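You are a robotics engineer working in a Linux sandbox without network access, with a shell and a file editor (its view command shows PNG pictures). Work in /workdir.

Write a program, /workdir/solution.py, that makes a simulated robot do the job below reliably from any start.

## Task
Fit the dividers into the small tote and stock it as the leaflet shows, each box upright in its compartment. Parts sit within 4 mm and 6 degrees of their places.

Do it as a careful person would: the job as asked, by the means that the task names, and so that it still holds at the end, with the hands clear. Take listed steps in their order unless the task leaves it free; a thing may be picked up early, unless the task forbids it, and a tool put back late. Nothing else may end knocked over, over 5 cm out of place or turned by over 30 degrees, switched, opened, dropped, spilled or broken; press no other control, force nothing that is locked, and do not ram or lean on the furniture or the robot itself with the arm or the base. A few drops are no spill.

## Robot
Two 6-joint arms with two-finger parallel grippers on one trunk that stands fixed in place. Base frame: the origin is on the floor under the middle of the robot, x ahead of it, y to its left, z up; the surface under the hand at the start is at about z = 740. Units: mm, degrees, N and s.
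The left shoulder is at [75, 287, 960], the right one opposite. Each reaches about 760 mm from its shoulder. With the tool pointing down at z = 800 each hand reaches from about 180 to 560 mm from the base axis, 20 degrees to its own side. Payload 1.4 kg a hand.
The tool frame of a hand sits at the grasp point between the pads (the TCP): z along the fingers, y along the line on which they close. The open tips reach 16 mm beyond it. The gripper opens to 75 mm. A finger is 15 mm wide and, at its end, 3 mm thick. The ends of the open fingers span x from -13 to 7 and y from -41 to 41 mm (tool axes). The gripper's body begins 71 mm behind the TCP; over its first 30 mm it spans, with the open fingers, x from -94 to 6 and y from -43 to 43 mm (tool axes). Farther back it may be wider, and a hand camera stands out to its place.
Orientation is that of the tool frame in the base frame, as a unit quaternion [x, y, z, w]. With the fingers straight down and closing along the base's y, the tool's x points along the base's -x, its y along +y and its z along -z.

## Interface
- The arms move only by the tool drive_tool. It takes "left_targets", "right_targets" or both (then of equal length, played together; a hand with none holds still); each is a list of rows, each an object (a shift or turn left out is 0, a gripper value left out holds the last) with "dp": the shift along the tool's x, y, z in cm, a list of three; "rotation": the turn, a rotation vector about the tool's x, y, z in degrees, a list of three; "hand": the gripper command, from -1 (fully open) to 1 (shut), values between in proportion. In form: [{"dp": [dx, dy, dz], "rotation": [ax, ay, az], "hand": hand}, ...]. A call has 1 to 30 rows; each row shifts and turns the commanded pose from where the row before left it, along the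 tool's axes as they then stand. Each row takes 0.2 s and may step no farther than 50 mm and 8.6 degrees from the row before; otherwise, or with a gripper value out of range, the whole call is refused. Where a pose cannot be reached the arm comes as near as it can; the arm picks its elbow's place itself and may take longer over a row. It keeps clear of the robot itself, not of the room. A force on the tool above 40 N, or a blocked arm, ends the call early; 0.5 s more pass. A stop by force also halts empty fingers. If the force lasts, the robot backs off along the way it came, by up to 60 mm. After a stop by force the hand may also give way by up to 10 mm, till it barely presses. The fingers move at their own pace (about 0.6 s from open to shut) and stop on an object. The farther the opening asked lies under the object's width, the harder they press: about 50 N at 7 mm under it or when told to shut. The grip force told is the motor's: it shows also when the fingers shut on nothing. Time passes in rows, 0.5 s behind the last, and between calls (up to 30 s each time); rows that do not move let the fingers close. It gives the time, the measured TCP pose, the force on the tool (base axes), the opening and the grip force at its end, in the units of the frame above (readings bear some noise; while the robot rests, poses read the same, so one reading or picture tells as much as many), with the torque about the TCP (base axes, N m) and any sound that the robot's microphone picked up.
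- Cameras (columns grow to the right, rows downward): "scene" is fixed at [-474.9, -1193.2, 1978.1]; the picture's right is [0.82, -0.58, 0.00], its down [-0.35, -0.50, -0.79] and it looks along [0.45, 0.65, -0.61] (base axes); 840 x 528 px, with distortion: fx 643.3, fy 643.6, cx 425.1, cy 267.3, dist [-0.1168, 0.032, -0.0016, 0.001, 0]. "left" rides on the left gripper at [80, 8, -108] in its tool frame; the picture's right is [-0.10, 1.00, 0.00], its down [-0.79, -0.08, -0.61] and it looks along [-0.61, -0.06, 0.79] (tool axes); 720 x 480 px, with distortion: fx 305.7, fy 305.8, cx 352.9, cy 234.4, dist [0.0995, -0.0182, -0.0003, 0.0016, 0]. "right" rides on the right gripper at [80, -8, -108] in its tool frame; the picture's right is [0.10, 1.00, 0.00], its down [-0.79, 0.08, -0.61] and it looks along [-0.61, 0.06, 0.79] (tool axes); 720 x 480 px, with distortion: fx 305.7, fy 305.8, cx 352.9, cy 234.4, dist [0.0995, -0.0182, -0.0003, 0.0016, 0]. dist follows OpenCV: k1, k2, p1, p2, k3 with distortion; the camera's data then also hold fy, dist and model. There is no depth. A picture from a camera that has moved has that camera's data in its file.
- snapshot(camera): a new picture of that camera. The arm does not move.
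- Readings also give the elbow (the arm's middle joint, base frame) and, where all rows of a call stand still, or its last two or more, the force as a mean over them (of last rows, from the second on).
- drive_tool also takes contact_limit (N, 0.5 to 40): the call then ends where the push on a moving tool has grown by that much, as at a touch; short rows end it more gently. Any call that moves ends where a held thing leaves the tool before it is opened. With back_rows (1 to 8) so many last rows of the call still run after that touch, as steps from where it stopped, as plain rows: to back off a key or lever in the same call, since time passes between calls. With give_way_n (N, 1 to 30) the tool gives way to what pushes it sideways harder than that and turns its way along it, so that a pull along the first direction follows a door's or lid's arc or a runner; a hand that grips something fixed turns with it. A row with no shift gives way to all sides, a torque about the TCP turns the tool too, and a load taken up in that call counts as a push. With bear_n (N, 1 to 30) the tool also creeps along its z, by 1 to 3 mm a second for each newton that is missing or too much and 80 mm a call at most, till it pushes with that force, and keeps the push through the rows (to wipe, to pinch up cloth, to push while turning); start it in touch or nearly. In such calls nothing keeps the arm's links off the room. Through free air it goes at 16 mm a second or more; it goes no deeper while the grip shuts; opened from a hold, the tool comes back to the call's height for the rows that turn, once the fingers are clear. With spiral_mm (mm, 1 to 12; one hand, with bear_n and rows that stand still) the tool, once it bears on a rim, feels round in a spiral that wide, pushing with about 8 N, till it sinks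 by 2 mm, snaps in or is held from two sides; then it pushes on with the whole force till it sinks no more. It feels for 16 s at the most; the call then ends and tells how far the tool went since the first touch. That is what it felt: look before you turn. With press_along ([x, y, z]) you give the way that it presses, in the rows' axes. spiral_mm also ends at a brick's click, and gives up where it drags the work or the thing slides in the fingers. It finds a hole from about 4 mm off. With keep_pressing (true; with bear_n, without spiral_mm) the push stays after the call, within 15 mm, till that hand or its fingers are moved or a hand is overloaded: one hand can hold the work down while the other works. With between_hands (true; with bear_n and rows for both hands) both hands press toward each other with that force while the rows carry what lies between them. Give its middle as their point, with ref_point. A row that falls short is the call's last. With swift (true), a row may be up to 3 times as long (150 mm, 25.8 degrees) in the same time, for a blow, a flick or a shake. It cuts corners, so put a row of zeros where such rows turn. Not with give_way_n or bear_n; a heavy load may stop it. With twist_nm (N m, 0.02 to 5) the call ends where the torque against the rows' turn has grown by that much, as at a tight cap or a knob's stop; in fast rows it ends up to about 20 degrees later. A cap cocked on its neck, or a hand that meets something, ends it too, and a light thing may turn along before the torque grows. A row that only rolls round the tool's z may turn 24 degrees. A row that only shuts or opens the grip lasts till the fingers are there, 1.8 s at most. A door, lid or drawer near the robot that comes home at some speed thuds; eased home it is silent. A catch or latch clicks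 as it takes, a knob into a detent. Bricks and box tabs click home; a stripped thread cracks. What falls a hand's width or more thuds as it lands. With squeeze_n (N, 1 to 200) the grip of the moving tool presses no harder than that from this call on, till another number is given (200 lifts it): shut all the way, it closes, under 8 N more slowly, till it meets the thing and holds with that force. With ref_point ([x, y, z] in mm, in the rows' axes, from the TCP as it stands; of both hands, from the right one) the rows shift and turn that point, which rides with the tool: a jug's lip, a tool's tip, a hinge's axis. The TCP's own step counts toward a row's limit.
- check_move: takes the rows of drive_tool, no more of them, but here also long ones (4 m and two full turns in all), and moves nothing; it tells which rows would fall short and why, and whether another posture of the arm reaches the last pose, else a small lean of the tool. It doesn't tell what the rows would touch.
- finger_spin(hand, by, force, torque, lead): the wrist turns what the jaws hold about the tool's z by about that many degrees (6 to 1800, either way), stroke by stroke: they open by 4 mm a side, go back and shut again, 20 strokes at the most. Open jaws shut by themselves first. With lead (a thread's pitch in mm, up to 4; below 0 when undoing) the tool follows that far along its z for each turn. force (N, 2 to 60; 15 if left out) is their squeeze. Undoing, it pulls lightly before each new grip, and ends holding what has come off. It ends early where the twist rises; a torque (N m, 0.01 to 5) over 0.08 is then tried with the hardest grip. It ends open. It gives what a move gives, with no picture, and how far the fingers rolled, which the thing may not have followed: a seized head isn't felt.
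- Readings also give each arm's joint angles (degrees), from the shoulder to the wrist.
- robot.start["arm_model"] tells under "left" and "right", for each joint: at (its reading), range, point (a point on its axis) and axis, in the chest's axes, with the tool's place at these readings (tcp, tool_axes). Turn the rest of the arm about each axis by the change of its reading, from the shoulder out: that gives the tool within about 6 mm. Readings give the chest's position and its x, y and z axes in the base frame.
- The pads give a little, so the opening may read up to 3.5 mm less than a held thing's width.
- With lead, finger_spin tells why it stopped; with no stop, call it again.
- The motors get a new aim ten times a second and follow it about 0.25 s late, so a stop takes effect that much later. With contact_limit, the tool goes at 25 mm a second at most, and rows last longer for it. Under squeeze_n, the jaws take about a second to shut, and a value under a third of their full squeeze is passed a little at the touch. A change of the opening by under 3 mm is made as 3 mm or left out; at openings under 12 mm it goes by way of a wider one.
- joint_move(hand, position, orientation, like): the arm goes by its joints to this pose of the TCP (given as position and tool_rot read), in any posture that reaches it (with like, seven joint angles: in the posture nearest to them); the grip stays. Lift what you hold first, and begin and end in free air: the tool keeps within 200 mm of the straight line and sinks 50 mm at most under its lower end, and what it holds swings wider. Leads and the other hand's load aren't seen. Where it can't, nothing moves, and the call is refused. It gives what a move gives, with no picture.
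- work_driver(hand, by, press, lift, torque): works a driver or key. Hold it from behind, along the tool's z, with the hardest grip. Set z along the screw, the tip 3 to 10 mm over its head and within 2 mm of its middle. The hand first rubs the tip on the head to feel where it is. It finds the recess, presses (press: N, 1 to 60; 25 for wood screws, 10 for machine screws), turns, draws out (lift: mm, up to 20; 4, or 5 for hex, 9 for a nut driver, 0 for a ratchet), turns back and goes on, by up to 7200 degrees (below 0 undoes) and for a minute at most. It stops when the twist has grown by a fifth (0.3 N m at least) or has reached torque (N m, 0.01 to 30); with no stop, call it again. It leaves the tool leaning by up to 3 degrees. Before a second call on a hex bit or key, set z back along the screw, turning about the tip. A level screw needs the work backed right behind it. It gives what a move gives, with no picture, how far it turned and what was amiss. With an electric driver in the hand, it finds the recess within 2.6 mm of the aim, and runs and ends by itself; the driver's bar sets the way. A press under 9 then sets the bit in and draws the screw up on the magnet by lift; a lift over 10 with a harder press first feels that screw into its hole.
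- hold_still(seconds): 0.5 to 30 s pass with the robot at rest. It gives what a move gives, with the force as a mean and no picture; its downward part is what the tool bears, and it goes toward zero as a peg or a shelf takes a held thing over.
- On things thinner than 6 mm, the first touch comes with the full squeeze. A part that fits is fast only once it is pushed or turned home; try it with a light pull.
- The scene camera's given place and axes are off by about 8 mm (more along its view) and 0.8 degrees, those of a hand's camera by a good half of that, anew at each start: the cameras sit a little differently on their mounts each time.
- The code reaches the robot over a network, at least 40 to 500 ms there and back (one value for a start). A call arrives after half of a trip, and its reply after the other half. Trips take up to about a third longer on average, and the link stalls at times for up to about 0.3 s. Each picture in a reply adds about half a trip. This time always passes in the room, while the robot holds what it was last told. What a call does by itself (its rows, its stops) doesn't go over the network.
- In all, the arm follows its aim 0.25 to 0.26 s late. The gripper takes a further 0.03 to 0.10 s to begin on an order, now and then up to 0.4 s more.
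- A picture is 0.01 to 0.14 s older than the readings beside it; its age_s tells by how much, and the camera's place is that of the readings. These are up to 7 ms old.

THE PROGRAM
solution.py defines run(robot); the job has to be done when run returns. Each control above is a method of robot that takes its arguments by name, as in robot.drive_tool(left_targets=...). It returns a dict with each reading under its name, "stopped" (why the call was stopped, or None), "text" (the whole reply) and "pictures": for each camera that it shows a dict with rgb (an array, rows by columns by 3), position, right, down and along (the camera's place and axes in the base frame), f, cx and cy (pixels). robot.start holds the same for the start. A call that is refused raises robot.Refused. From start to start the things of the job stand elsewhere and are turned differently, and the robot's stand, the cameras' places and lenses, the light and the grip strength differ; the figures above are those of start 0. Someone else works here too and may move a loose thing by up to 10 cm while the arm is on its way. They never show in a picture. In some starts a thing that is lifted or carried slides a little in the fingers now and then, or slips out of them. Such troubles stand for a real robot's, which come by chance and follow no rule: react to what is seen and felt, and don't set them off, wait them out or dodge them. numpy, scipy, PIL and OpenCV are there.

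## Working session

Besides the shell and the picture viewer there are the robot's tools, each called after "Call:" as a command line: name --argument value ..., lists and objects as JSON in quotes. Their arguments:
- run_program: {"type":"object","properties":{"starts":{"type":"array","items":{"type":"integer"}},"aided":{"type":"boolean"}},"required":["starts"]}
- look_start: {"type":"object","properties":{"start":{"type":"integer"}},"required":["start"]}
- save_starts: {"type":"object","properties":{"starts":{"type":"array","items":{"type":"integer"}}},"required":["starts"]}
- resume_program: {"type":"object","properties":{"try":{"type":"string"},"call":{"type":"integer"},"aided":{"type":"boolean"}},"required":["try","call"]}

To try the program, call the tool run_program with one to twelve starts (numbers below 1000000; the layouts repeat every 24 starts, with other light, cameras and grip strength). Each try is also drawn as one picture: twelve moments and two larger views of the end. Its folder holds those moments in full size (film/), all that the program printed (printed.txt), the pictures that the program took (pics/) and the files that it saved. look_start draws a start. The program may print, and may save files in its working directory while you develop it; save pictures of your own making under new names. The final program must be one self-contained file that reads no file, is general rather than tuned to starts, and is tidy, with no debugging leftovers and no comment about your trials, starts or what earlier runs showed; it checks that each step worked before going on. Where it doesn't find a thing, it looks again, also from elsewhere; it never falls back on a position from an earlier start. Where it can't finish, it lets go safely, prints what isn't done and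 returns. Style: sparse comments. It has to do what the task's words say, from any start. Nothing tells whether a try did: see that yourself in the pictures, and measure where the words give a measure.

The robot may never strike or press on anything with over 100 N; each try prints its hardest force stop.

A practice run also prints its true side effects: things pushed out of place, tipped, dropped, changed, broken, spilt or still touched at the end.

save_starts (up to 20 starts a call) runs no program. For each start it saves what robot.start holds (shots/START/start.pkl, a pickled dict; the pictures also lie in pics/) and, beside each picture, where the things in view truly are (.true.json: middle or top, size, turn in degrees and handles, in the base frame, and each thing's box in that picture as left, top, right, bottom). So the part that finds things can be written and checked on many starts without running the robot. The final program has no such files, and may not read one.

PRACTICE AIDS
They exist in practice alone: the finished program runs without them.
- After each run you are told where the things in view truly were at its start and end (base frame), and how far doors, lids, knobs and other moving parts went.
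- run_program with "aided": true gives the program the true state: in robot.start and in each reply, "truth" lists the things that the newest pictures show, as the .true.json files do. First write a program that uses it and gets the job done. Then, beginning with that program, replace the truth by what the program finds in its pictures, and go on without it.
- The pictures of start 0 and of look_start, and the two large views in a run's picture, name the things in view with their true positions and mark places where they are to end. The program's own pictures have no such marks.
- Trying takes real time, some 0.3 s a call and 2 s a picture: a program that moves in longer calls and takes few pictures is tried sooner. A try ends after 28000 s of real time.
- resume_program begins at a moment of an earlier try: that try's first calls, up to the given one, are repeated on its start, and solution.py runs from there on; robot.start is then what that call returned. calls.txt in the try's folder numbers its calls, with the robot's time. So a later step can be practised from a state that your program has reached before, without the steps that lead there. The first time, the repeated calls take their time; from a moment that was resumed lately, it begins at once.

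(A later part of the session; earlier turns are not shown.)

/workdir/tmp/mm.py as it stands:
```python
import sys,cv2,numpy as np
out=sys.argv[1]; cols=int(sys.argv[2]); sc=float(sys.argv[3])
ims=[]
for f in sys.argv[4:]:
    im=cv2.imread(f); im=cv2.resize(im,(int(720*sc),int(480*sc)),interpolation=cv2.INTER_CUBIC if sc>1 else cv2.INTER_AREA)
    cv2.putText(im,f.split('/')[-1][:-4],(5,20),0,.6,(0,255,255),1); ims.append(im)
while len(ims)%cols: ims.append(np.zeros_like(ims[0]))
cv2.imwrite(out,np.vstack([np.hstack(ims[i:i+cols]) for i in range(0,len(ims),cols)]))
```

Call:
run_program --starts '[286,287,288,289,290,291,292,293]' --aided false

```text
start 286: the program ran to its end; ended at 1578 s after 589 calls; force stops 0; side effects: none; picture: runs/044_start286/film.png
truly, at the start (base frame, mm): small tote middle [441.0, -12.0, 775.0], turned -90.0 degrees; long divider middle [218.0, -1.0, 776.0], turned -94.0 degrees; long divider middle [262.0, -4.0, 776.0], turned -94.0 degrees; short divider middle [461.0, 322.0, 776.0], turned -107.0 degrees; short divider middle [503.0, 309.0, 776.0], turned -107.0 degrees; short divider middle [545.0, 295.0, 776.0], turned -107.0 degrees; candle bulb box middle [467.0, -257.0, 788.0], turned -86.0 degrees; candle bulb box middle [304.0, 270.0, 788.0], turned -142.0 degrees; gauze box middle [519.0, -363.0, 787.0], turned 51.0 degrees; loose tea box middle [653.0, -444.0, 786.0], turned 20.0 degrees; hand cream box middle [631.0, -255.0, 784.0], turned -41.0 degrees; ear plug box middle [391.0, -400.0, 783.0], turned -154.0 degrees; loose tea box middle [335.0, 484.0, 786.0], turned 129.0 degrees; hand cream box middle [336.0, -239.0, 784.0], turned -166.0 degrees; ear plug box middle [269.0,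 -315.0, 783.0], turned 5.0 degrees; small battery box middle [263.0, -414.0, 782.0], turned -147.0 degrees
truly, at the end (base frame, mm): small tote middle [441.0, -12.0, 775.0], turned -90.0 degrees; long divider middle [408.0, -11.0, 774.0], turned -90.0 degrees; long divider middle [474.0, -11.0, 774.0], turned -90.0 degrees; short divider middle [442.0, -86.0, 774.0], turned -180.0 degrees; short divider middle [441.0, -11.0, 774.0], turned -180.0 degrees; short divider middle [441.0, 63.0, 774.0], turned -180.0 degrees; candle bulb box middle [506.0, 25.0, 792.0], turned -89.0 degrees; candle bulb box middle [508.0, 100.0, 792.0], turned 179.0 degrees; gauze box middle [507.0, -49.0, 791.0], turned 0.0 degrees; loose tea box middle [506.0, -123.0, 790.0], turned 0.0 degrees; hand cream box middle [375.0, 99.0, 788.0], turned 0.0 degrees; ear plug box middle [440.0, 25.0, 787.0], turned -180.0 degrees; loose tea box middle [442.0, -122.0, 790.0], turned -180.0 degrees; hand cream box middle [441.0, 100.0, 788.0], turned -179.0 degrees; ear plug box middle [376.0, 25.0, 787.0], turned 90.0 degrees; small battery box middle [376.0, -50.0, 786.0], turned -180.0 degrees
the blue box is not where it was
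The tote is divided and stocked.

start 287: the program ran to its end; ended at 1751 s after 638 calls; force stops 0; side effects: none; picture: runs/044_start287/film.png
truly, at the start (base frame, mm): small tote middle [399.0, 20.0, 775.0], turned 95.0 degrees; long divider middle [184.0, 31.0, 776.0], turned -86.0 degrees; long divider middle [228.0, 34.0, 776.0], turned -86.0 degrees; short divider middle [397.0, 299.0, 776.0], turned -56.0 degrees; short divider middle [434.0, 323.0, 776.0], turned -56.0 degrees; short divider middle [471.0, 348.0, 776.0], turned -56.0 degrees; candle bulb box middle [484.0, -375.0, 788.0], turned -76.0 degrees; candle bulb box middle [201.0, 251.0, 788.0], turned -48.0 degrees; gauze box middle [278.0, -385.0, 787.0], turned -96.0 degrees; loose tea box middle [386.0, -208.0, 786.0], turned -1.0 degrees; hand cream box middle [209.0, -291.0, 784.0], turned -22.0 degrees; ear plug box middle [514.0, -293.0, 783.0], turned 74.0 degrees; loose tea box middle [255.0, 427.0, 786.0], turned -54.0 degrees; hand cream box middle [403.0, -479.0, 784.0], turned 50.0 degrees; ear plug box middle [572.0, -447.0, 783.0], turned -55.0 degrees; small battery box middle [593.0, -295.0, 782.0], turned -91.0 degrees
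truly, at the end (base frame, mm): small tote middle [399.0, 20.0, 775.0], turned 95.0 degrees; long divider middle [366.0, 17.0, 774.0], turned -85.0 degrees; long divider middle [431.0, 23.0, 774.0], turned -85.0 degrees; short divider middle [406.0, -54.0, 774.0], turned 5.0 degrees; short divider middle [391.0, 94.0, 774.0], turned 5.0 degrees; short divider middle [398.0, 20.0, 774.0], turned 5.0 degrees; candle bulb box middle [460.0, 63.0, 792.0], turned 6.0 degrees; candle bulb box middle [453.0, 138.0, 792.0], turned -174.0 degrees; gauze box middle [468.0, -10.0, 791.0], turned -84.0 degrees; loose tea box middle [475.0, -85.0, 790.0], turned -85.0 degrees; hand cream box middle [323.0, 125.0, 788.0], turned 5.0 degrees; ear plug box middle [395.0, 57.0, 787.0], turned 95.0 degrees; loose tea box middle [409.0, -90.0, 790.0], turned -85.0 degrees; hand cream box middle [388.0, 131.0, 788.0], turned 95.0 degrees; ear plug box middle [329.0, 51.0, 787.0], turned 6.0 degrees; small battery box middle [342.0, -96.0, 786.0], turned -85.0 degrees
The tote is divided and stocked.

start 288: the program ran to its end; ended at 1812 s after 622 calls; force stops 0; side effects: none; picture: runs/044_start288/film.png
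truly, at the start (base frame, mm): small tote middle [454.0, -41.0, 775.0], turned 90.0 degrees; long divider middle [186.0, -32.0, 776.0], turned -91.0 degrees; long divider middle [230.0, -33.0, 776.0], turned -91.0 degrees; short divider middle [358.0, 251.0, 776.0], turned -82.0 degrees; short divider middle [401.0, 257.0, 776.0], turned -82.0 degrees; short divider middle [445.0, 263.0, 776.0], turned -82.0 degrees; candle bulb box middle [204.0, -234.0, 788.0], turned 155.0 degrees; candle bulb box middle [629.0, 240.0, 788.0], turned 171.0 degrees; gauze box middle [285.0, -278.0, 787.0], turned -3.0 degrees; loose tea box middle [294.0, -73.0, 786.0], turned -171.0 degrees; hand cream box middle [430.0, -327.0, 784.0], turned 92.0 degrees; ear plug box middle [549.0, -481.0, 783.0], turned 164.0 degrees; loose tea box middle [272.0, 449.0, 786.0], turned -160.0 degrees; hand cream box middle [389.0, -258.0, 784.0], turned -94.0 degrees; ear plug box middle [348.0, -418.0, 783.0], turned 125.0 degrees; small battery box middle [602.0, -359.0, 782.0], turned -41.0 degrees
truly, at the end (base frame, mm): small tote middle [454.0, -41.0, 775.0], turned 90.0 degrees; long divider middle [487.0, -41.0, 774.0], turned 90.0 degrees; long divider middle [421.0, -41.0, 774.0], turned -90.0 degrees; short divider middle [454.0, -115.0, 774.0], turned 0.0 degrees; short divider middle [455.0, 33.0, 774.0], turned 0.0 degrees; short divider middle [454.0, -41.0, 774.0], turned 0.0 degrees; candle bulb box middle [520.0, 69.0, 792.0], turned 0.0 degrees; candle bulb box middle [521.0, -3.0, 792.0], turned 180.0 degrees; gauze box middle [520.0, -77.0, 791.0], turned 0.0 degrees; loose tea box middle [518.0, -152.0, 790.0], turned 180.0 degrees; hand cream box middle [453.0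, 70.0, 788.0], turned 180.0 degrees; ear plug box middle [388.0, -4.0, 787.0], turned 180.0 degrees; loose tea box middle [454.0, -152.0, 790.0], turned 90.0 degrees; hand cream box middle [387.0, 71.0, 788.0], turned -91.0 degrees; ear plug box middle [454.0, -4.0, 787.0], turned 180.0 degrees; small battery box middle [386.0, -77.0, 786.0], turned 0.0 degrees
The tote is divided and stocked.

start 289: the program ran to its end; ended at 2349 s after 823 calls; force stops 0; side effects: none; picture: runs/044_start289/film.png
truly, at the start (base frame, mm): small tote middle [533.0, 65.0, 775.0], turned -87.0 degrees; long divider middle [316.0, -25.0, 776.0], turned -93.0 degrees; long divider middle [360.0, -28.0, 776.0], turned -93.0 degrees; short divider middle [503.0, 396.0, 776.0], turned -89.0 degrees; short divider middle [547.0, 396.0, 776.0], turned -89.0 degrees; short divider middle [591.0, 397.0, 776.0], turned -89.0 degrees; candle bulb box middle [471.0, -272.0, 788.0], turned 108.0 degrees; candle bulb box middle [396.0, 317.0, 788.0], turned -174.0 degrees; gauze box middle [596.0, -209.0, 787.0], turned -127.0 degrees; loose tea box middle [358.0, -236.0, 786.0], turned 114.0 degrees; hand cream box middle [588.0, -348.0, 784.0], turned 13.0 degrees; ear plug box middle [481.0, -374.0, 783.0], turned 109.0 degrees; loose tea box middle [283.0, 203.0, 786.0], turned -74.0 degrees; hand cream box middle [475.0, -185.0, 784.0], turned 49.0 degrees; ear plug box middle [385.0, -336.0, 783.0], turned 174.0 degrees; small battery box middle [739.0, -371.0, 782.0], turned -97.0 degrees
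truly, at the end (base frame, mm): small tote middle [534.0, 64.0, 775.0], turned -87.0 degrees; long divider middle [501.0, 62.0, 774.0], turned -87.0 degrees; long divider middle [567.0, 65.0, 774.0], turned -87.0 degrees; short divider middle [531.0, 138.0, 774.0], turned -177.0 degrees; short divider middle [534.0, 64.0, 774.0], turned -177.0 degrees; short divider middle [537.0, -10.0, 774.0], turned -177.0 degrees; candle bulb box middle [593.0, 179.0, 792.0], turned -87.0 degrees; candle bulb box middle [598.0, 104.0, 792.0], turned -87.0 degrees; gauze box middle [601.0, 32.0, 791.0], turned -88.0 degrees; loose tea box middle [538.0, -48.0, 790.0], turned -177.0 degrees; hand cream box middle [461.0, 172.0, 788.0], turned 92.0 degrees; ear plug box middle [532.0, 101.0, 787.0], turned -177.0 degrees; loose tea box middle [603.0, -44.0, 790.0], turned -177.0 degrees; hand cream box middle [527.0, 174.0, 788.0], turned 3.0 degrees; ear plug box middle [466.0, 99.0, 787.0], turned -177.0 degrees; small battery box middle [469.0, 23.0, 786.0], turned -87.0 degrees
out of the left arm's reach
out of the left arm's reach
The tote is divided and stocked.

start 290: the program ran to its end; ended at 1951 s after 698 calls; force stops 0; side effects: none; picture: runs/044_start290/film.png
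truly, at the start (base frame, mm): small tote middle [528.0, 96.0, 775.0], turned -95.0 degrees; long divider middle [298.0, 194.0, 776.0], turned -108.0 degrees; long divider middle [340.0, 180.0, 776.0], turned -108.0 degrees; short divider middle [488.0, 389.0, 776.0], turned -77.0 degrees; short divider middle [531.0, 399.0, 776.0], turned -77.0 degrees; short divider middle [573.0, 409.0, 776.0], turned -77.0 degrees; candle bulb box middle [471.0, -211.0, 788.0], turned -179.0 degrees; candle bulb box middle [378.0, 392.0, 788.0], turned 147.0 degrees; gauze box middle [696.0, -220.0, 787.0], turned 68.0 degrees; loose tea box middle [285.0, -128.0, 786.0], turned 155.0 degrees; hand cream box middle [590.0, -158.0, 784.0], turned -11.0 degrees; ear plug box middle [302.0, -242.0, 783.0], turned 121.0 degrees; loose tea box middle [394.0, 529.0, 786.0], turned -85.0 degrees; hand cream box middle [581.0, -363.0, 784.0], turned 54.0 degrees; ear plug box middle [308.0, -344.0, 783.0], turned 135.0 degrees; small battery box middle [391.0, -296.0, 782.0], turned 7.0 degrees
truly, at the end (base frame, mm): small tote middle [528.0, 98.0, 775.0], turned -95.0 degrees; long divider middle [560.0, 95.0, 774.0], turned -95.0 degrees; long divider middle [495.0, 101.0, 774.0], turned -95.0 degrees; short divider middle [534.0, 172.0, 774.0], turned 175.0 degrees; short divider middle [528.0, 97.0, 774.0], turned 175.0 degrees; short divider middle [521.0, 23.0, 774.0], turned 175.0 degrees; candle bulb box middle [604.0, 202.0, 792.0], turned 175.0 degrees; candle bulb box middle [597.0, 128.0, 792.0], turned 85.0 degrees; gauze box middle [589.0, 55.0, 791.0], turned 175.0 degrees; loose tea box middle [582.0, -19.0, 790.0], turned 85.0 degrees; hand cream box middle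 [538.0, 209.0, 788.0], turned -5.0 degrees; ear plug box middle [531.0, 135.0, 787.0], turned 175.0 degrees; loose tea box middle [517.0, -13.0, 790.0], turned -95.0 degrees; hand cream box middle [472.0, 214.0, 788.0], turned 84.0 degrees; ear plug box middle [467.0, 141.0, 787.0], turned 85.0 degrees; small battery box middle [451.0, -6.0, 786.0], turned 85.0 degrees
The tote is divided and stocked.

start 291: the program ran to its end; ended at 1930 s after 685 calls; force stops 0; side effects: none; picture: runs/044_start291/film.png
truly, at the start (base frame, mm): small tote middle [467.0, -51.0, 775.0], turned -77.0 degrees; long divider middle [230.0, -91.0, 776.0], turned -79.0 degrees; long divider middle [273.0, -83.0, 776.0], turned -79.0 degrees; short divider middle [410.0, 251.0, 776.0], turned -89.0 degrees; short divider middle [454.0, 252.0, 776.0], turned -89.0 degrees; short divider middle [498.0, 253.0, 776.0], turned -89.0 degrees; candle bulb box middle [250.0, -335.0, 788.0], turned 117.0 degrees; candle bulb box middle [564.0, 211.0, 788.0], turned -107.0 degrees; gauze box middle [453.0, -553.0, 787.0], turned -13.0 degrees; loose tea box middle [301.0, -436.0, 786.0], turned -158.0 degrees; hand cream box middle [566.0, -445.0, 784.0], turned 20.0 degrees; ear plug box middle [292.0, -584.0, 783.0], turned 127.0 degrees; loose tea box middle [290.0, 237.0, 786.0], turned 61.0 degrees; hand cream box middle [489.0, -282.0, 784.0], turned -55.0 degrees; ear plug box middle [221.0, -429.0, 783.0], turned -168.0 degrees; small battery box middle [429.0, -439.0, 782.0], turned 133.0 degrees
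truly, at the end (base frame, mm): small tote middle [468.0, -47.0, 775.0], turned -77.0 degrees; long divider middle [500.0, -41.0, 774.0], turned -77.0 degrees; long divider middle [436.0, -55.0, 774.0], turned 103.0 degrees; short divider middle [485.0, -120.0, 774.0], turned -167.0 degrees; short divider middle [452.0, 24.0, 774.0], turned 13.0 degrees; short divider middle [468.0, -48.0, 774.0], turned 13.0 degrees; candle bulb box middle [524.0, 4.0, 792.0], turned -167.0 degrees; candle bulb box middle [508.0, 75.0, 792.0], turned -77.0 degrees; gauze box middle [539.0, -69.0, 791.0], turned 13.0 degrees; loose tea box middle [556.0, -141.0, 790.0], turned -167.0 degrees; hand cream box middle [442.0, 61.0, 788.0], turned 13.0 degrees; ear plug box middle [460.0, -11.0, 787.0], turned -167.0 degrees; loose tea box middle [492.0, -155.0, 790.0], turned 13.0 degrees; hand cream box middle [379.0, 47.0, 788.0], turned 13.0 degrees; ear plug box middle [396.0, -26.0, 787.0], turned -167.0 degrees; small battery box middle [412.0, -98.0, 786.0], turned -167.0 degrees
The tote is divided and stocked.

start 292: the program ran to its end; ended at 1977 s after 662 calls; force stops 0; side effects: none; picture: runs/044_start292/film.png
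truly, at the start (base frame, mm): small tote middle [488.0, 36.0, 775.0], turned -81.0 degrees; long divider middle [245.0, 18.0, 776.0], turned -103.0 degrees; long divider middle [288.0, 8.0, 776.0], turned -103.0 degrees; short divider middle [371.0, 404.0, 776.0], turned -122.0 degrees; short divider middle [408.0, 381.0, 776.0], turned -122.0 degrees; short divider middle [445.0, 357.0, 776.0], turned -122.0 degrees; candle bulb box middle [565.0, -236.0, 788.0], turned -49.0 degrees; candle bulb box middle [283.0, 212.0, 788.0], turned -78.0 degrees; gauze box middle [402.0, -441.0, 787.0], turned -119.0 degrees; loose tea box middle [625.0, -347.0, 786.0], turned 84.0 degrees; hand cream box middle [291.0, -447.0, 784.0], turned 174.0 degrees; ear plug box middle [223.0, -296.0, 783.0], turned -162.0 degrees; loose tea box middle [610.0, 392.0, 786.0], turned 159.0 degrees; hand cream box middle [719.0, -222.0, 784.0], turned 112.0 degrees; ear plug box middle [348.0, -350.0, 783.0], turned -155.0 degrees; small battery box middle [429.0, -286.0, 782.0], turned -12.0 degrees
truly, at the end (base frame, mm): small tote middle [489.0, 35.0, 775.0], turned -81.0 degrees; long divider middle [457.0, 31.0, 774.0], turned -81.0 degrees; long divider middle [522.0, 41.0, 774.0], turned -81.0 degrees; short divider middle [501.0, -38.0, 774.0], turned -171.0 degrees; short divider middle [489.0, 35.0, 774.0], turned -171.0 degrees; short divider middle [478.0, 109.0, 774.0], turned -171.0 degrees; candle bulb box middle [547.0, 82.0, 792.0], turned -81.0 degrees; candle bulb box middle [537.0, 155.0, 792.0], turned 9.0 degrees; gauze box middle [559.0, 11.0, 791.0], turned -171.0 degrees; loose tea box middle [571.0, -64.0, 790.0], turned 99.0 degrees; hand cream box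 middle [471.0, 145.0, 788.0], turned -81.0 degrees; ear plug box middle [418.0, 62.0, 787.0], turned 99.0 degrees; loose tea box middle [508.0, -73.0, 790.0], turned -171.0 degrees; hand cream box middle [406.0, 134.0, 788.0], turned 99.0 degrees; ear plug box middle [483.0, 71.0, 787.0], turned -81.0 degrees; small battery box middle [441.0, -85.0, 786.0], turned -81.0 degrees
the red box is not seen at its place
right arm: stopped in row 8 (right hand): the held thing left the tool; the commanded pose is now the measured one
The tote is divided and stocked.

start 293: the program ran to its end; ended at 2287 s after 793 calls; force stops 0; side effects: none; picture: runs/044_start293/film.png
truly, at the start (base frame, mm): small tote middle [455.0, 41.0, 775.0], turned 94.0 degrees; long divider middle [245.0, -16.0, 776.0], turned -80.0 degrees; long divider middle [288.0, -8.0, 776.0], turned -80.0 degrees; short divider middle [467.0, 337.0, 776.0], turned -68.0 degrees; short divider middle [507.0, 353.0, 776.0], turned -68.0 degrees; short divider middle [548.0, 370.0, 776.0], turned -68.0 degrees; candle bulb box middle [311.0, -328.0, 788.0], turned 28.0 degrees; candle bulb box middle [264.0, 224.0, 788.0], turned 147.0 degrees; gauze box middle [605.0, -380.0, 787.0], turned 44.0 degrees; loose tea box middle [244.0, -437.0, 786.0], turned 143.0 degrees; hand cream box middle [513.0, -208.0, 784.0], turned -117.0 degrees; ear plug box middle [426.0, -484.0, 783.0], turned 20.0 degrees; loose tea box middle [291.0, 365.0, 786.0], turned -119.0 degrees; hand cream box middle [419.0, -197.0, 784.0], turned 39.0 degrees; ear plug box middle [419.0, -336.0, 783.0], turned 94.0 degrees; small battery box middle [635.0, -260.0, 782.0], turned -65.0 degrees
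truly, at the end (base frame, mm): small tote middle [455.0, 42.0, 775.0], turned 94.0 degrees; long divider middle [421.0, 38.0, 774.0], turned -86.0 degrees; long divider middle [487.0, 43.0, 774.0], turned -86.0 degrees; short divider middle [454.0, 41.0, 774.0], turned 4.0 degrees; short divider middle [449.0, 114.0, 774.0], turned 4.0 degrees; short divider middle [460.0, -33.0, 774.0], turned 4.0 degrees; candle bulb box middle [517.0, 83.0, 792.0], turned 94.0 degrees; candle bulb box middle [513.0, 157.0, 792.0], turned -87.0 degrees; gauze box middle [523.0, 10.0, 791.0], turned 4.0 degrees; loose tea box middle [527.0, -64.0, 790.0], turned 94.0 degrees; hand cream box middle [380.0, 147.0, 788.0], turned -86.0 degrees; ear plug box middle [452.0, 79.0, 787.0], turned 5.0 degrees; loose tea box middle [462.0, -70.0, 790.0], turned -175.0 degrees; hand cream box middle [447.0, 152.0, 788.0], turned 4.0 degrees; ear plug box middle [386.0, 73.0, 787.0], turned 94.0 degrees; small battery box middle [397.0, -75.0, 786.0], turned -86.0 degrees
The tote is divided and stocked.
```

```bash
cd /workdir; cat > tmp/chk.py <<'E'
import numpy as np,sys
P={'long':[(32.8,0),(-32.8,0)],'short':[(0,-74.25),(0,0),(0,74.25)],'blue':[(65.7,111.4),(65.7,37.1)],'pink':[(65.7,-37.1)],'red':[(65.7,-111.4),(0,-111.4)],
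'orange':[(0,111.4),(-65.7,111.4)],'purple':[(0,37.1),(-65.7,37.1)],'green':[(-65.7,-37.1),(-65.7,-111.4)]}
Zs=dict(long=774,short=774,blue=792,pink=791,red=790,orange=788,purple=787,green=786)
K='long long short short short blue blue pink red orange purple red orange purple green'.split()
for line in sys.stdin:
    if not line.strip(): continue
    n,rest=line.split(':');R=[list(map(float,r.split())) for r in rest.split(';')]
    t=R[0];yaw=np.radians(t[3]%180-90);M=np.array([[np.cos(yaw),np.sin(yaw)],[-np.sin(yaw),np.cos(yaw)]]);used=set();w=0;a=0
    for k,r in zip(K,R[1:]):
        p=M@(np.array(r[:2])-t[:2]);d=[np.hypot(np.hypot(*(p-q)),r[2]-Zs[k]) for q in P[k]];used.add((k,int(np.argmin(d))));w=max(w,min(d));a=max(a,abs((r[3]-t[3]+45)%90-45))
    print(n,'worst mm',round(w,1),'worst deg',a,'distinct places',len(used))
E
python tmp/chk.py <<'E'
286: 441 -12 775 -90;408 -11 774 -90;474 -11 774 -90;442 -86 774 -180;441 -11 774 -180;441 63 774 -180;506 25 792 -89;508 100 792 179;507 -49 791 0;506 -123 790 0;375 99 788 0;440 25 787 -180;442 -122 790 -180;441 100 788 -179;376 25 787 90;376 -50 786 -180
287: 399 20 775 95;366 17 774 -85;431 23 774 -85;406 -54 774 5;391 94 774 5;398 20 774 5;460 63 792 6;453 138 792 -174;468 -10 791 -84;475 -85 790 -85;323 125 788 5;395 57 787 95;409 -90 790 -85;388 131 788 95;329 51 787 6;342 -96 786 -85
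288: 454 -41 775 90;487 -41 774 90;421 -41 774 -90;454 -115 774 0;455 33 774 0;454 -41 774 0;520 69 792 0;521 -3 792 180;520 -77 791 0;518 -152 790 180;453 70 788 180;388 -4 787 180;454 -152 790 90;387 71 788 -91;454 -4 787 180;386 -77 786 0
289: 534 64 775 -87;501 62 774 -87;567 65 774 -87;531 138 774 -177;534 64 774 -177;537 -10 774 -177;593 179 792 -87;598 104 792 -87;601 32 791 -88;538 -48 790 -177;461 172 788 92;532 101 787 -177;603 -44 790 -177;527 174 788 3;466 99 787 -177;469 23 786 -87
290: 528 98 775 -95;560 95 774 -95;495 101 774 -95;534 172 774 175;528 97 774 175;521 23 774 175;604 202 792 175;597 128 792 85;589 55 791 175;582 -19 790 85;538 209 788 -5;531 135 787 175;517 -13 790 -95;472 214 788 84;467 141 787 85;451 -6 786 85
291: 468 -47 775 -77;500 -41 774 -77;436 -55 774 103;485 -120 774 -167;452 24 774 13;468 -48 774 13;524 4 792 -167;508 75 792 -77;539 -69 791 13;556 -141 790 -167;442 61 788 13;460 -11 787 -167;492 -155 790 13;379 47 788 13;396 -26 787 -167;412 -98 786 -167
292: 489 35 775 -81;457 31 774 -81;522 41 774 -81;501 -38 774 -171;489 35 774 -171;478 109 774 -171;547 82 792 -81;537 155 792 9;559 11 791 -171;571 -64 790 99;471 145 788 -81;418 62 787 99;508 -73 790 -171;406 134 788 99;483 71 787 -81;441 -85 786 -81
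293: 455 42 775 94;421 38 774 -86;487 43 774 -86;454 41 774 4;449 114 774 4;460 -33 774 4;517 83 792 94;513 157 792 -87;523 10 791 4;527 -64 790 94;380 147 788 -86;452 79 787 5;462 -70 790 -175;447 152 788 4;386 73 787 94;397 -75 786 -86
E
ls runs/044_start286/film; python - <<'E'
import glob
print(' '.join(f for r in sorted(glob.glob('runs/044*')) for f in sorted(glob.glob(r+'/pics/*.png'),key=lambda f:int(f.split('/')[-1].split('_')[0]))[-1:]),file=open('tmp/last.txt','w'))
E
python tmp/mm.py tmp/m.png 3 0.9 $(cat tmp/last.txt)
```

```text
286 worst mm 1.7 worst deg 1.0 distinct places 15
287 worst mm 2.2 worst deg 1.0 distinct places 15
288 worst mm 2.5 worst deg 1.0 distinct places 15
289 worst mm 2.4 worst deg 1.0 distinct places 15
290 worst mm 2.2 worst deg 1.0 distinct places 15
291 worst mm 1.7 worst deg 0 distinct places 15
292 worst mm 2.6 worst deg 0 distinct places 15
293 worst mm 2.3 worst deg 1.0 distinct places 15
00_0s.png
01_38s.png
02_104s.png
03_157s.png
04_265s.png
05_381s.png
06_528s.png
07_728s.png
08_1009s.png
09_1186s.png
10_1393s.png
11_1578s.png
```

View /workdir/tmp/m.png

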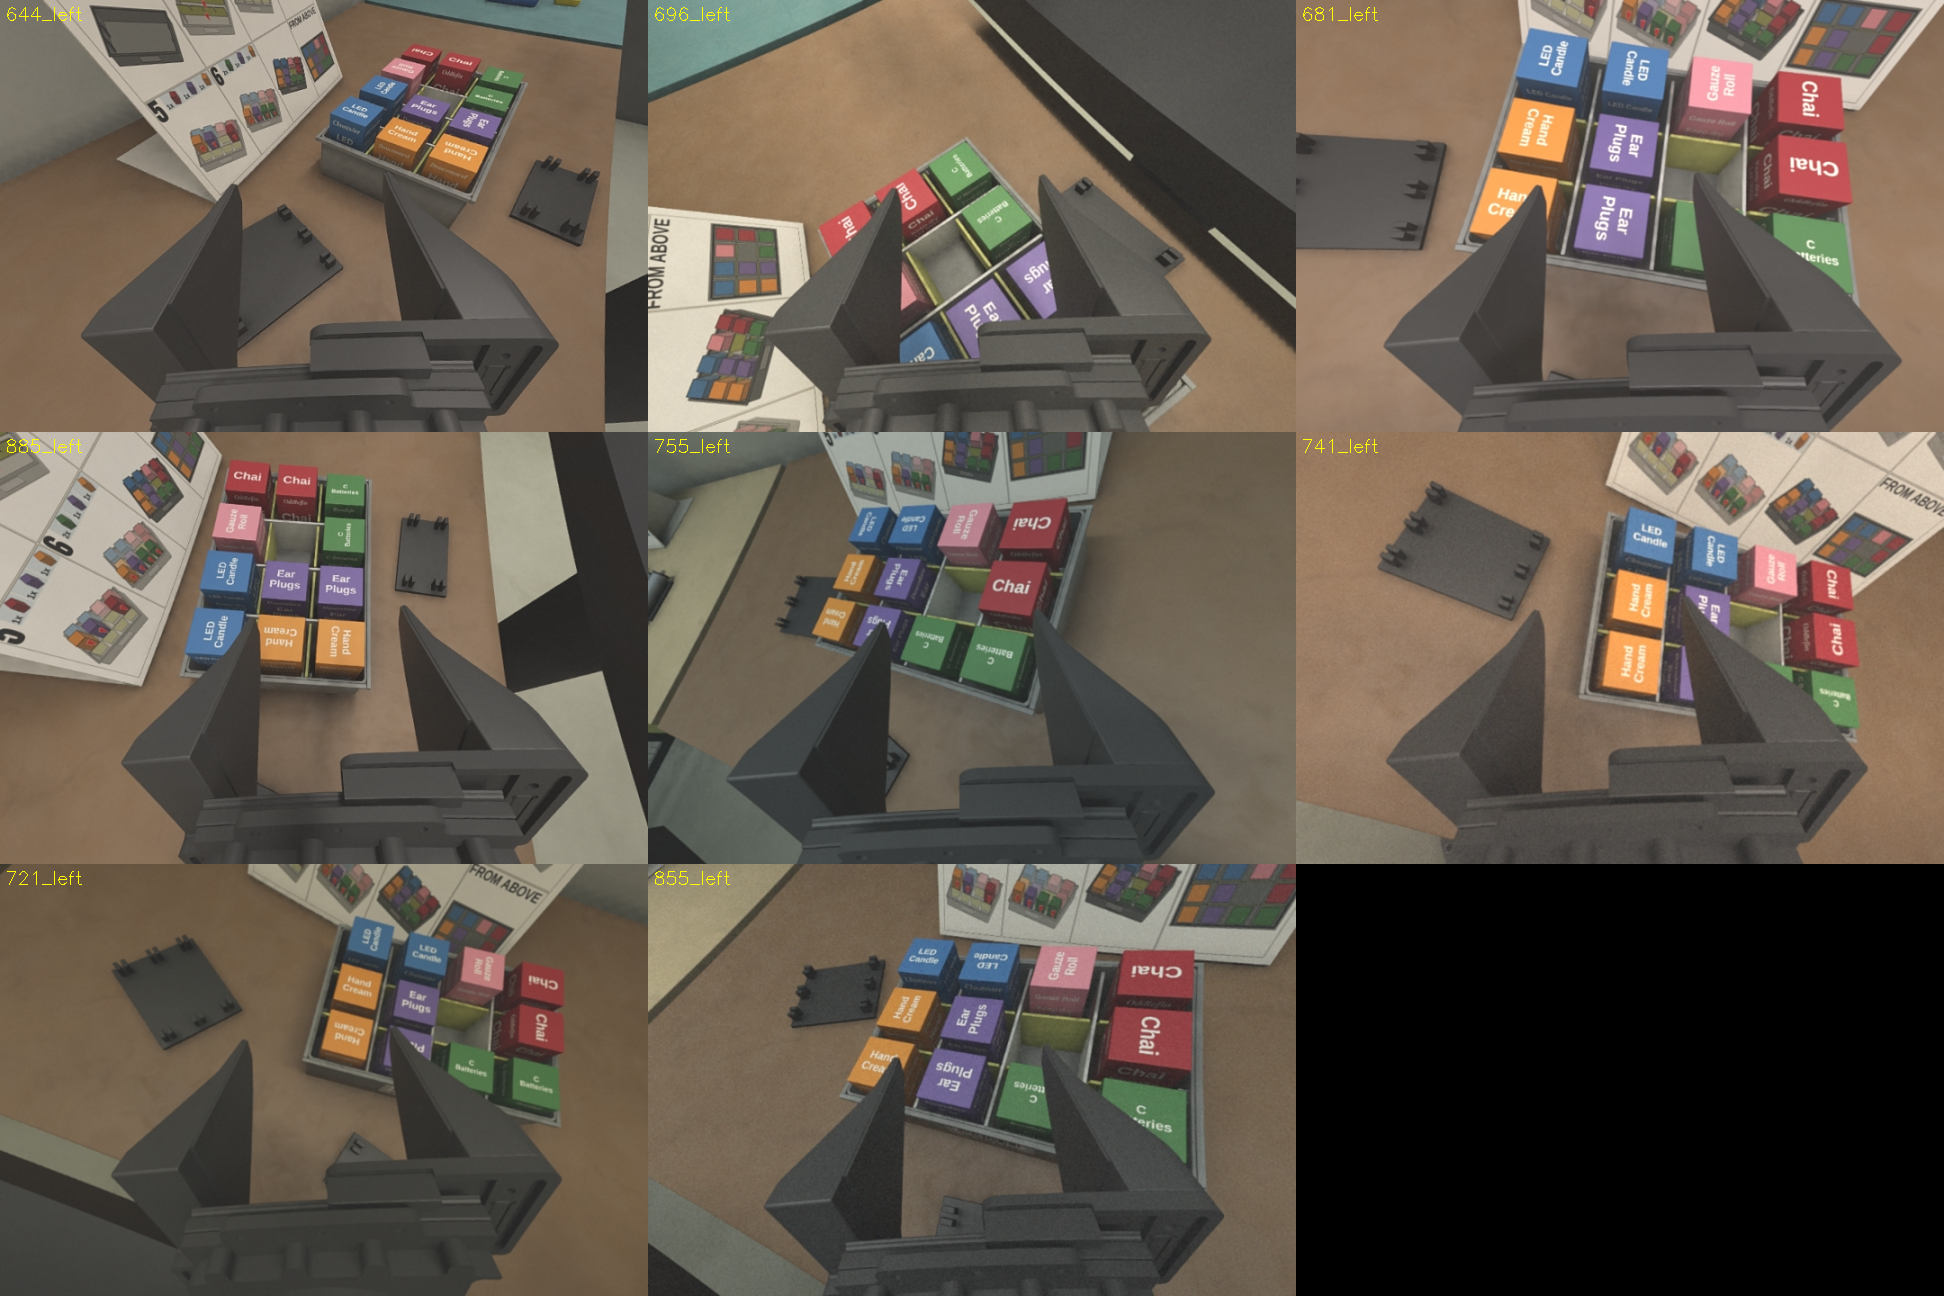

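Call:
run_program --starts '[294,295,296,297,298,299,300,301]' --aided false

```text
start 294: the program ran to its end; ended at 2002 s after 695 calls; force stops 0; side effects: none; picture: runs/045_start294/film.png
truly, at the start (base frame, mm): small tote middle [504.0, -72.0, 775.0], turned -92.0 degrees; long divider middle [267.0, -52.0, 776.0], turned -81.0 degrees; long divider middle [311.0, -45.0, 776.0], turned -81.0 degrees; short divider middle [447.0, 238.0, 776.0], turned -119.0 degrees; short divider middle [485.0, 217.0, 776.0], turned -119.0 degrees; short divider middle [524.0, 195.0, 776.0], turned -119.0 degrees; candle bulb box middle [591.0, -308.0, 788.0], turned 89.0 degrees; candle bulb box middle [307.0, 151.0, 788.0], turned 148.0 degrees; gauze box middle [402.0, -340.0, 787.0], turned 40.0 degrees; loose tea box middle [422.0, -527.0, 786.0], turned -76.0 degrees; hand cream box middle [491.0, -351.0, 784.0], turned -135.0 degrees; ear plug box middle [300.0, -243.0, 783.0], turned -100.0 degrees; loose tea box middle [297.0, 235.0, 786.0], turned 103.0 degrees; hand cream box middle [221.0, -247.0, 784.0], turned -104.0 degrees; ear plug box middle [241.0, -323.0, 783.0], turned -83.0 degrees; small battery box middle [237.0, -442.0, 782.0], turned 90.0 degrees
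truly, at the end (base frame, mm): small tote middle [504.0, -72.0, 775.0], turned -92.0 degrees; long divider middle [472.0, -72.0, 774.0], turned -92.0 degrees; long divider middle [538.0, -74.0, 774.0], turned 88.0 degrees; short divider middle [504.0, -73.0, 774.0], turned 178.0 degrees; short divider middle [502.0, -147.0, 774.0], turned 178.0 degrees; short divider middle [508.0, 1.0, 774.0], turned 178.0 degrees; candle bulb box middle [571.0, -36.0, 792.0], turned 88.0 degrees; candle bulb box middle [572.0, 37.0, 792.0], turned 178.0 degrees; gauze box middle [567.0, -112.0, 791.0], turned -2.0 degrees; loose tea box middle [565.0, -186.0, 790.0], turned -92.0 degrees; hand cream box middle [441.0, 42.0, 788.0], turned 178.0 degrees; ear plug box middle [504.0, -35.0, 787.0], turned 178.0 degrees; loose tea box middle [499.0, -184.0, 790.0], turned -2.0 degrees; hand cream box middle [508.0, 40.0, 788.0], turned -2.0 degrees; ear plug box middle [440.0, -33.0, 787.0], turned 178.0 degrees; small battery box middle [435.0, -180.0, 786.0], turned 88.0 degrees
the red box is not seen at its place
right arm: stopped in row 5 (right hand): the held thing left the tool; the commanded pose is now the measured one
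The tote is divided and stocked.

start 295: the program ran to its end; ended at 2003 s after 717 calls; force stops 0; side effects: none; picture: runs/045_start295/film.png
truly, at the start (base frame, mm): small tote middle [447.0, -132.0, 775.0], turned -92.0 degrees; long divider middle [238.0, -187.0, 776.0], turned -77.0 degrees; long divider middle [281.0, -177.0, 776.0], turned -77.0 degrees; short divider middle [468.0, 174.0, 776.0], turned -107.0 degrees; short divider middle [510.0, 161.0, 776.0], turned -107.0 degrees; short divider middle [552.0, 148.0, 776.0], turned -107.0 degrees; candle bulb box middle [339.0, -633.0, 788.0], turned 45.0 degrees; candle bulb box middle [260.0, 277.0, 788.0], turned -162.0 degrees; gauze box middle [405.0, -340.0, 787.0], turned -69.0 degrees; loose tea box middle [242.0, -429.0, 786.0], turned 35.0 degrees; hand cream box middle [697.0, -537.0, 784.0], turned 7.0 degrees; ear plug box middle [473.0, -535.0, 783.0], turned -95.0 degrees; loose tea box middle [355.0, 197.0, 786.0], turned -76.0 degrees; hand cream box middle [698.0, -456.0, 784.0], turned -103.0 degrees; ear plug box middle [514.0, -349.0, 783.0], turned 96.0 degrees; small battery box middle [392.0, -443.0, 782.0], turned 117.0 degrees
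truly, at the end (base frame, mm): small tote middle [447.0, -132.0, 775.0], turned -92.0 degrees; long divider middle [415.0, -130.0, 774.0], turned 88.0 degrees; long divider middle [480.0, -132.0, 774.0], turned -92.0 degrees; short divider middle [447.0, -131.0, 774.0], turned 178.0 degrees; short divider middle [450.0, -57.0, 774.0], turned 178.0 degrees; short divider middle [444.0, -205.0, 774.0], turned 178.0 degrees; candle bulb box middle [514.0, -97.0, 792.0], turned 87.0 degrees; candle bulb box middle [517.0, -23.0, 792.0], turned -92.0 degrees; gauze box middle [510.0, -171.0, 791.0], turned -2.0 degrees; loose tea box middle [508.0, -246.0, 790.0], turned 88.0 degrees; hand cream box middle [452.0, -20.0, 788.0], turned -2.0 degrees; ear plug box middle [448.0, -95.0, 787.0], turned -3.0 degrees; loose tea box middle [440.0, -242.0, 790.0], turned 178.0 degrees; hand cream box middle [385.0, -17.0, 788.0], turned -92.0 degrees; ear plug box middle [383.0, -91.0, 787.0], turned 178.0 degrees; small battery box middle [376.0, -241.0, 786.0], turned 178.0 degrees
the short divider is not seen at its place
right arm: stopped in row 8 (right hand): the held thing left the tool; the commanded pose is now the measured one
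The tote is divided and stocked.

start 296: the program ran to its end; ended at 2136 s after 715 calls; force stops 0; side effects: none; picture: runs/045_start296/film.png
truly, at the start (base frame, mm): small tote middle [575.0, 44.0, 775.0], turned -78.0 degrees; long divider middle [340.0, 16.0, 776.0], turned -96.0 degrees; long divider middle [384.0, 11.0, 776.0], turned -96.0 degrees; short divider middle [474.0, 342.0, 776.0], turned -93.0 degrees; short divider middle [518.0, 339.0, 776.0], turned -93.0 degrees; short divider middle [562.0, 337.0, 776.0], turned -93.0 degrees; candle bulb box middle [316.0, -274.0, 788.0], turned -165.0 degrees; candle bulb box middle [652.0, 376.0, 788.0], turned 176.0 degrees; gauze box middle [480.0, -266.0, 787.0], turned -157.0 degrees; loose tea box middle [339.0, -384.0, 786.0], turned -92.0 degrees; hand cream box middle [671.0, -186.0, 784.0], turned 143.0 degrees; ear plug box middle [570.0, -274.0, 783.0], turned 140.0 degrees; loose tea box middle [362.0, 255.0, 786.0], turned -74.0 degrees; hand cream box middle [686.0, -364.0, 784.0], turned -140.0 degrees; ear plug box middle [396.0, -189.0, 783.0], turned -108.0 degrees; small battery box middle [792.0, -348.0, 782.0], turned 179.0 degrees
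truly, at the end (base frame, mm): small tote middle [576.0, 43.0, 775.0], turned -78.0 degrees; long divider middle [608.0, 50.0, 774.0], turned -78.0 degrees; long divider middle [544.0, 36.0, 774.0], turned -78.0 degrees; short divider middle [576.0, 43.0, 774.0], turned -168.0 degrees; short divider middle [591.0, -30.0, 774.0], turned -168.0 degrees; short divider middle [560.0, 115.0, 774.0], turned -168.0 degrees; candle bulb box middle [633.0, 93.0, 792.0], turned -78.0 degrees; candle bulb box middle [618.0, 166.0, 792.0], turned -168.0 degrees; gauze box middle [648.0, 20.0, 791.0], turned -78.0 degrees; loose tea box middle [663.0, -52.0, 790.0], turned -78.0 degrees; hand cream box middle [489.0, 138.0, 788.0], turned 102.0 degrees; ear plug box middle [506.0, 66.0, 787.0], turned 102.0 degrees; loose tea box middle [599.0, -65.0, 790.0], turned -168.0 degrees; hand cream box middle [553.0, 151.0, 788.0], turned -168.0 degrees; ear plug box middle [569.0, 80.0, 787.0], turned -79.0 degrees; small battery box middle [518.0, -8.0, 786.0], turned -168.0 degrees
The tote is divided and stocked.

start 297: the program ran to its end; ended at 1646 s after 604 calls; force stops 0; side effects: none; picture: runs/045_start297/film.png
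truly, at the start (base frame, mm): small tote middle [496.0, -121.0, 775.0], turned -89.0 degrees; long divider middle [300.0, -51.0, 776.0], turned -89.0 degrees; long divider middle [344.0, -50.0, 776.0], turned -89.0 degrees; short divider middle [527.0, 206.0, 776.0], turned -82.0 degrees; short divider middle [571.0, 212.0, 776.0], turned -82.0 degrees; short divider middle [614.0, 218.0, 776.0], turned -82.0 degrees; candle bulb box middle [473.0, -489.0, 788.0], turned -141.0 degrees; candle bulb box middle [437.0, 221.0, 788.0], turned -126.0 degrees; gauze box middle [376.0, -369.0, 787.0], turned 31.0 degrees; loose tea box middle [638.0, -601.0, 786.0], turned 95.0 degrees; hand cream box middle [510.0, -575.0, 784.0], turned -10.0 degrees; ear plug box middle [597.0, -373.0, 783.0], turned 108.0 degrees; loose tea box middle [292.0, 238.0, 786.0], turned -149.0 degrees; hand cream box middle [285.0, -347.0, 784.0], turned -55.0 degrees; ear plug box middle [683.0, -529.0, 783.0], turned -95.0 degrees; small battery box middle [496.0, -362.0, 782.0], turned -84.0 degrees
truly, at the end (base frame, mm): small tote middle [497.0, -121.0, 775.0], turned -89.0 degrees; long divider middle [530.0, -121.0, 774.0], turned 91.0 degrees; long divider middle [465.0, -122.0, 774.0], turned 91.0 degrees; short divider middle [497.0, -121.0, 774.0], turned 1.0 degrees; short divider middle [496.0, -47.0, 774.0], turned 1.0 degrees; short divider middle [498.0, -195.0, 774.0], turned -179.0 degrees; candle bulb box middle [560.0, -82.0, 792.0], turned -179.0 degrees; candle bulb box middle [561.0, -7.0, 792.0], turned -89.0 degrees; gauze box middle [564.0, -157.0, 791.0], turned 91.0 degrees; loose tea box middle [498.0, -233.0, 790.0], turned 91.0 degrees; hand cream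 box middle [429.0, -10.0, 788.0], turned 1.0 degrees; ear plug box middle [496.0, -83.0, 787.0], turned 91.0 degrees; loose tea box middle [563.0, -230.0, 790.0], turned 91.0 degrees; hand cream box middle [494.0, -9.0, 788.0], turned 1.0 degrees; ear plug box middle [429.0, -84.0, 787.0], turned -89.0 degrees; small battery box middle [433.0, -232.0, 786.0], turned 1.0 degrees
the orange box is not seen at its place
The tote is divided and stocked.

start 298: the program ran to its end; ended at 2119 s after 746 calls; force stops 0; side effects: none; picture: runs/045_start298/film.png
truly, at the start (base frame, mm): small tote middle [462.0, 46.0, 775.0], turned -95.0 degrees; long divider middle [266.0, 15.0, 776.0], turned -90.0 degrees; long divider middle [310.0, 15.0, 776.0], turned -90.0 degrees; short divider middle [442.0, 325.0, 776.0], turned -92.0 degrees; short divider middle [486.0, 323.0, 776.0], turned -92.0 degrees; short divider middle [530.0, 321.0, 776.0], turned -92.0 degrees; candle bulb box middle [361.0, -264.0, 788.0], turned 62.0 degrees; candle bulb box middle [271.0, 242.0, 788.0], turned 158.0 degrees; gauze box middle [590.0, -262.0, 787.0], turned 31.0 degrees; loose tea box middle [406.0, -501.0, 786.0], turned -153.0 degrees; hand cream box middle [530.0, -403.0, 784.0], turned 53.0 degrees; ear plug box middle [252.0, -326.0, 783.0], turned -126.0 degrees; loose tea box middle [331.0, 331.0, 786.0], turned -58.0 degrees; hand cream box middle [499.0, -178.0, 784.0], turned -26.0 degrees; ear plug box middle [272.0, -206.0, 783.0], turned 101.0 degrees; small battery box middle [342.0, -372.0, 782.0], turned -126.0 degrees
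truly, at the end (base frame, mm): small tote middle [462.0, 46.0, 775.0], turned -95.0 degrees; long divider middle [430.0, 50.0, 774.0], turned -96.0 degrees; long divider middle [495.0, 43.0, 774.0], turned 84.0 degrees; short divider middle [455.0, -28.0, 774.0], turned 174.0 degrees; short divider middle [462.0, 46.0, 774.0], turned 175.0 degrees; short divider middle [470.0, 121.0, 774.0], turned 174.0 degrees; candle bulb box middle [532.0, 78.0, 792.0], turned 85.0 degrees; candle bulb box middle [538.0, 151.0, 792.0], turned 84.0 degrees; gauze box middle [523.0, 3.0, 791.0], turned -5.0 degrees; loose tea box middle [516.0, -71.0, 790.0], turned 175.0 degrees; hand cream box middle [472.0, 155.0, 788.0], turned 174.0 degrees; ear plug box middle [400.0, 89.0, 787.0], turned 174.0 degrees; loose tea box middle [452.0, -64.0, 790.0], turned -6.0 degrees; hand cream box middle [408.0, 162.0, 788.0], turned 84.0 degrees; ear plug box middle [466.0, 82.0, 787.0], turned 175.0 degrees; small battery box middle [387.0, -59.0, 786.0], turned 175.0 degrees
The tote is divided and stocked.

start 299: the program ran to its end; ended at 1834 s after 666 calls; force stops 0; side effects: none; picture: runs/045_start299/film.png
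truly, at the start (base frame, mm): small tote middle [515.0, -88.0, 775.0], turned -81.0 degrees; long divider middle [272.0, -15.0, 776.0], turned -89.0 degrees; long divider middle [316.0, -14.0, 776.0], turned -89.0 degrees; short divider middle [440.0, 244.0, 776.0], turned -98.0 degrees; short divider middle [484.0, 238.0, 776.0], turned -98.0 degrees; short divider middle [527.0, 232.0, 776.0], turned -98.0 degrees; candle bulb box middle [569.0, -582.0, 788.0], turned -27.0 degrees; candle bulb box middle [596.0, 266.0, 788.0], turned 92.0 degrees; gauze box middle [782.0, -327.0, 787.0], turned -71.0 degrees; loose tea box middle [448.0, -302.0, 786.0], turned 97.0 degrees; hand cream box middle [581.0, -311.0, 784.0], turned -40.0 degrees; ear plug box middle [362.0, -463.0, 783.0], turned 21.0 degrees; loose tea box middle [344.0, 242.0, 786.0], turned -86.0 degrees; hand cream box middle [318.0, -378.0, 784.0], turned -121.0 degrees; ear plug box middle [559.0, -413.0, 783.0], turned 16.0 degrees; small battery box middle [737.0, -438.0, 782.0], turned 16.0 degrees
truly, at the end (base frame, mm): small tote middle [515.0, -87.0, 775.0], turned -81.0 degrees; long divider middle [548.0, -82.0, 774.0], turned -81.0 degrees; long divider middle [483.0, -93.0, 774.0], turned 99.0 degrees; short divider middle [527.0, -161.0, 774.0], turned -171.0 degrees; short divider middle [515.0, -87.0, 774.0], turned 9.0 degrees; short divider middle [504.0, -15.0, 774.0], turned -171.0 degrees; candle bulb box middle [573.0, -39.0, 792.0], turned 10.0 degrees; candle bulb box middle [562.0, 33.0, 792.0], turned 100.0 degrees; gauze box middle [586.0, -114.0, 791.0], turned -81.0 degrees; loose tea box middle [597.0, -186.0, 790.0], turned 99.0 degrees; hand cream box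 middle [496.0, 22.0, 788.0], turned 9.0 degrees; ear plug box middle [444.0, -61.0, 787.0], turned 9.0 degrees; loose tea box middle [532.0, -197.0, 790.0], turned -171.0 degrees; hand cream box middle [431.0, 11.0, 788.0], turned -81.0 degrees; ear plug box middle [510.0, -51.0, 787.0], turned 99.0 degrees; small battery box middle [455.0, -135.0, 786.0], turned 9.0 degrees
the blue box is not where it was
The tote is divided and stocked.

start 300: the program ran to its end; ended at 2517 s after 893 calls; force stops 0; side effects: none; picture: runs/045_start300/film.png
truly, at the start (base frame, mm): small tote middle [535.0, -99.0, 775.0], turned -82.0 degrees; long divider middle [283.0, -121.0, 776.0], turned -89.0 degrees; long divider middle [327.0, -120.0, 776.0], turned -89.0 degrees; short divider middle [552.0, 197.0, 776.0], turned -101.0 degrees; short divider middle [595.0, 188.0, 776.0], turned -101.0 degrees; short divider middle [638.0, 179.0, 776.0], turned -101.0 degrees; candle bulb box middle [391.0, -461.0, 788.0], turned 127.0 degrees; candle bulb box middle [348.0, 110.0, 788.0], turned -130.0 degrees; gauze box middle [596.0, -469.0, 787.0], turned -102.0 degrees; loose tea box middle [336.0, -563.0, 786.0], turned 27.0 degrees; hand cream box middle [575.0, -327.0, 784.0], turned 87.0 degrees; ear plug box middle [691.0, -391.0, 783.0], turned -179.0 degrees; loose tea box middle [449.0, 148.0, 786.0], turned -164.0 degrees; hand cream box middle [425.0, -323.0, 784.0], turned -102.0 degrees; ear plug box middle [299.0, -473.0, 783.0], turned -156.0 degrees; small battery box middle [553.0, -559.0, 782.0], turned 100.0 degrees
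truly, at the end (base frame, mm): small tote middle [538.0, -99.0, 775.0], turned -82.0 degrees; long divider middle [571.0, -96.0, 774.0], turned -83.0 degrees; long divider middle [506.0, -104.0, 774.0], turned 98.0 degrees; short divider middle [548.0, -173.0, 774.0], turned -172.0 degrees; short divider middle [529.0, -26.0, 774.0], turned 7.0 degrees; short divider middle [538.0, -100.0, 774.0], turned 8.0 degrees; candle bulb box middle [599.0, -54.0, 792.0], turned -173.0 degrees; candle bulb box middle [588.0, 20.0, 792.0], turned -83.0 degrees; gauze box middle [608.0, -126.0, 791.0], turned -83.0 degrees; loose tea box middle [617.0, -201.0, 790.0], turned 7.0 degrees; hand cream box middle [522.0, 12.0, 788.0], turned 97.0 degrees; ear plug box middle [468.0, -71.0, 787.0], turned -172.0 degrees; loose tea box middle [551.0, -210.0, 790.0], turned -173.0 degrees; hand cream box middle [457.0, 3.0, 788.0], turned 8.0 degrees; ear plug box middle [533.0, -63.0, 787.0], turned -83.0 degrees; small battery box middle [486.0, -217.0, 786.0], turned 98.0 degrees
the blue box is not seen at its place
The tote is divided and stocked.

start 301: the program ran to its end; ended at 1839 s after 657 calls; force stops 0; side effects: none; picture: runs/045_start301/film.png
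truly, at the start (base frame, mm): small tote middle [550.0, -47.0, 775.0], turned -90.0 degrees; long divider middle [336.0, -67.0, 776.0], turned -101.0 degrees; long divider middle [379.0, -76.0, 776.0], turned -101.0 degrees; short divider middle [566.0, 290.0, 776.0], turned -116.0 degrees; short divider middle [606.0, 270.0, 776.0], turned -116.0 degrees; short divider middle [645.0, 251.0, 776.0], turned -116.0 degrees; candle bulb box middle [650.0, -350.0, 788.0], turned 160.0 degrees; candle bulb box middle [404.0, 177.0, 788.0], turned -92.0 degrees; gauze box middle [648.0, -258.0, 787.0], turned 55.0 degrees; loose tea box middle [459.0, -258.0, 786.0], turned 98.0 degrees; hand cream box middle [520.0, -412.0, 784.0], turned -76.0 degrees; ear plug box middle [528.0, -574.0, 783.0], turned 90.0 degrees; loose tea box middle [427.0, 268.0, 786.0], turned 72.0 degrees; hand cream box middle [395.0, -354.0, 784.0], turned 49.0 degrees; ear plug box middle [360.0, -582.0, 783.0], turned 16.0 degrees; small battery box middle [361.0, -464.0, 782.0], turned 120.0 degrees
truly, at the end (base frame, mm): small tote middle [552.0, -46.0, 775.0], turned -90.0 degrees; long divider middle [585.0, -46.0, 774.0], turned -90.0 degrees; long divider middle [519.0, -46.0, 774.0], turned -90.0 degrees; short divider middle [552.0, 29.0, 774.0], turned -180.0 degrees; short divider middle [552.0, -121.0, 774.0], turned -180.0 degrees; short divider middle [552.0, -46.0, 774.0], turned -180.0 degrees; candle bulb box middle [616.0, -8.0, 792.0], turned -180.0 degrees; candle bulb box middle [618.0, 64.0, 792.0], turned -90.0 degrees; gauze box middle [618.0, -83.0, 791.0], turned 0.0 degrees; loose tea box middle [617.0, -157.0, 790.0], turned -180.0 degrees; hand cream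 box middle [551.0, 65.0, 788.0], turned 0.0 degrees; ear plug box middle [552.0, -8.0, 787.0], turned 90.0 degrees; loose tea box middle [552.0, -157.0, 790.0], turned 0.0 degrees; hand cream box middle [485.0, 65.0, 788.0], turned 90.0 degrees; ear plug box middle [487.0, -10.0, 787.0], turned 90.0 degrees; small battery box middle [486.0, -157.0, 786.0], turned 90.0 degrees
The tote is divided and stocked.
```

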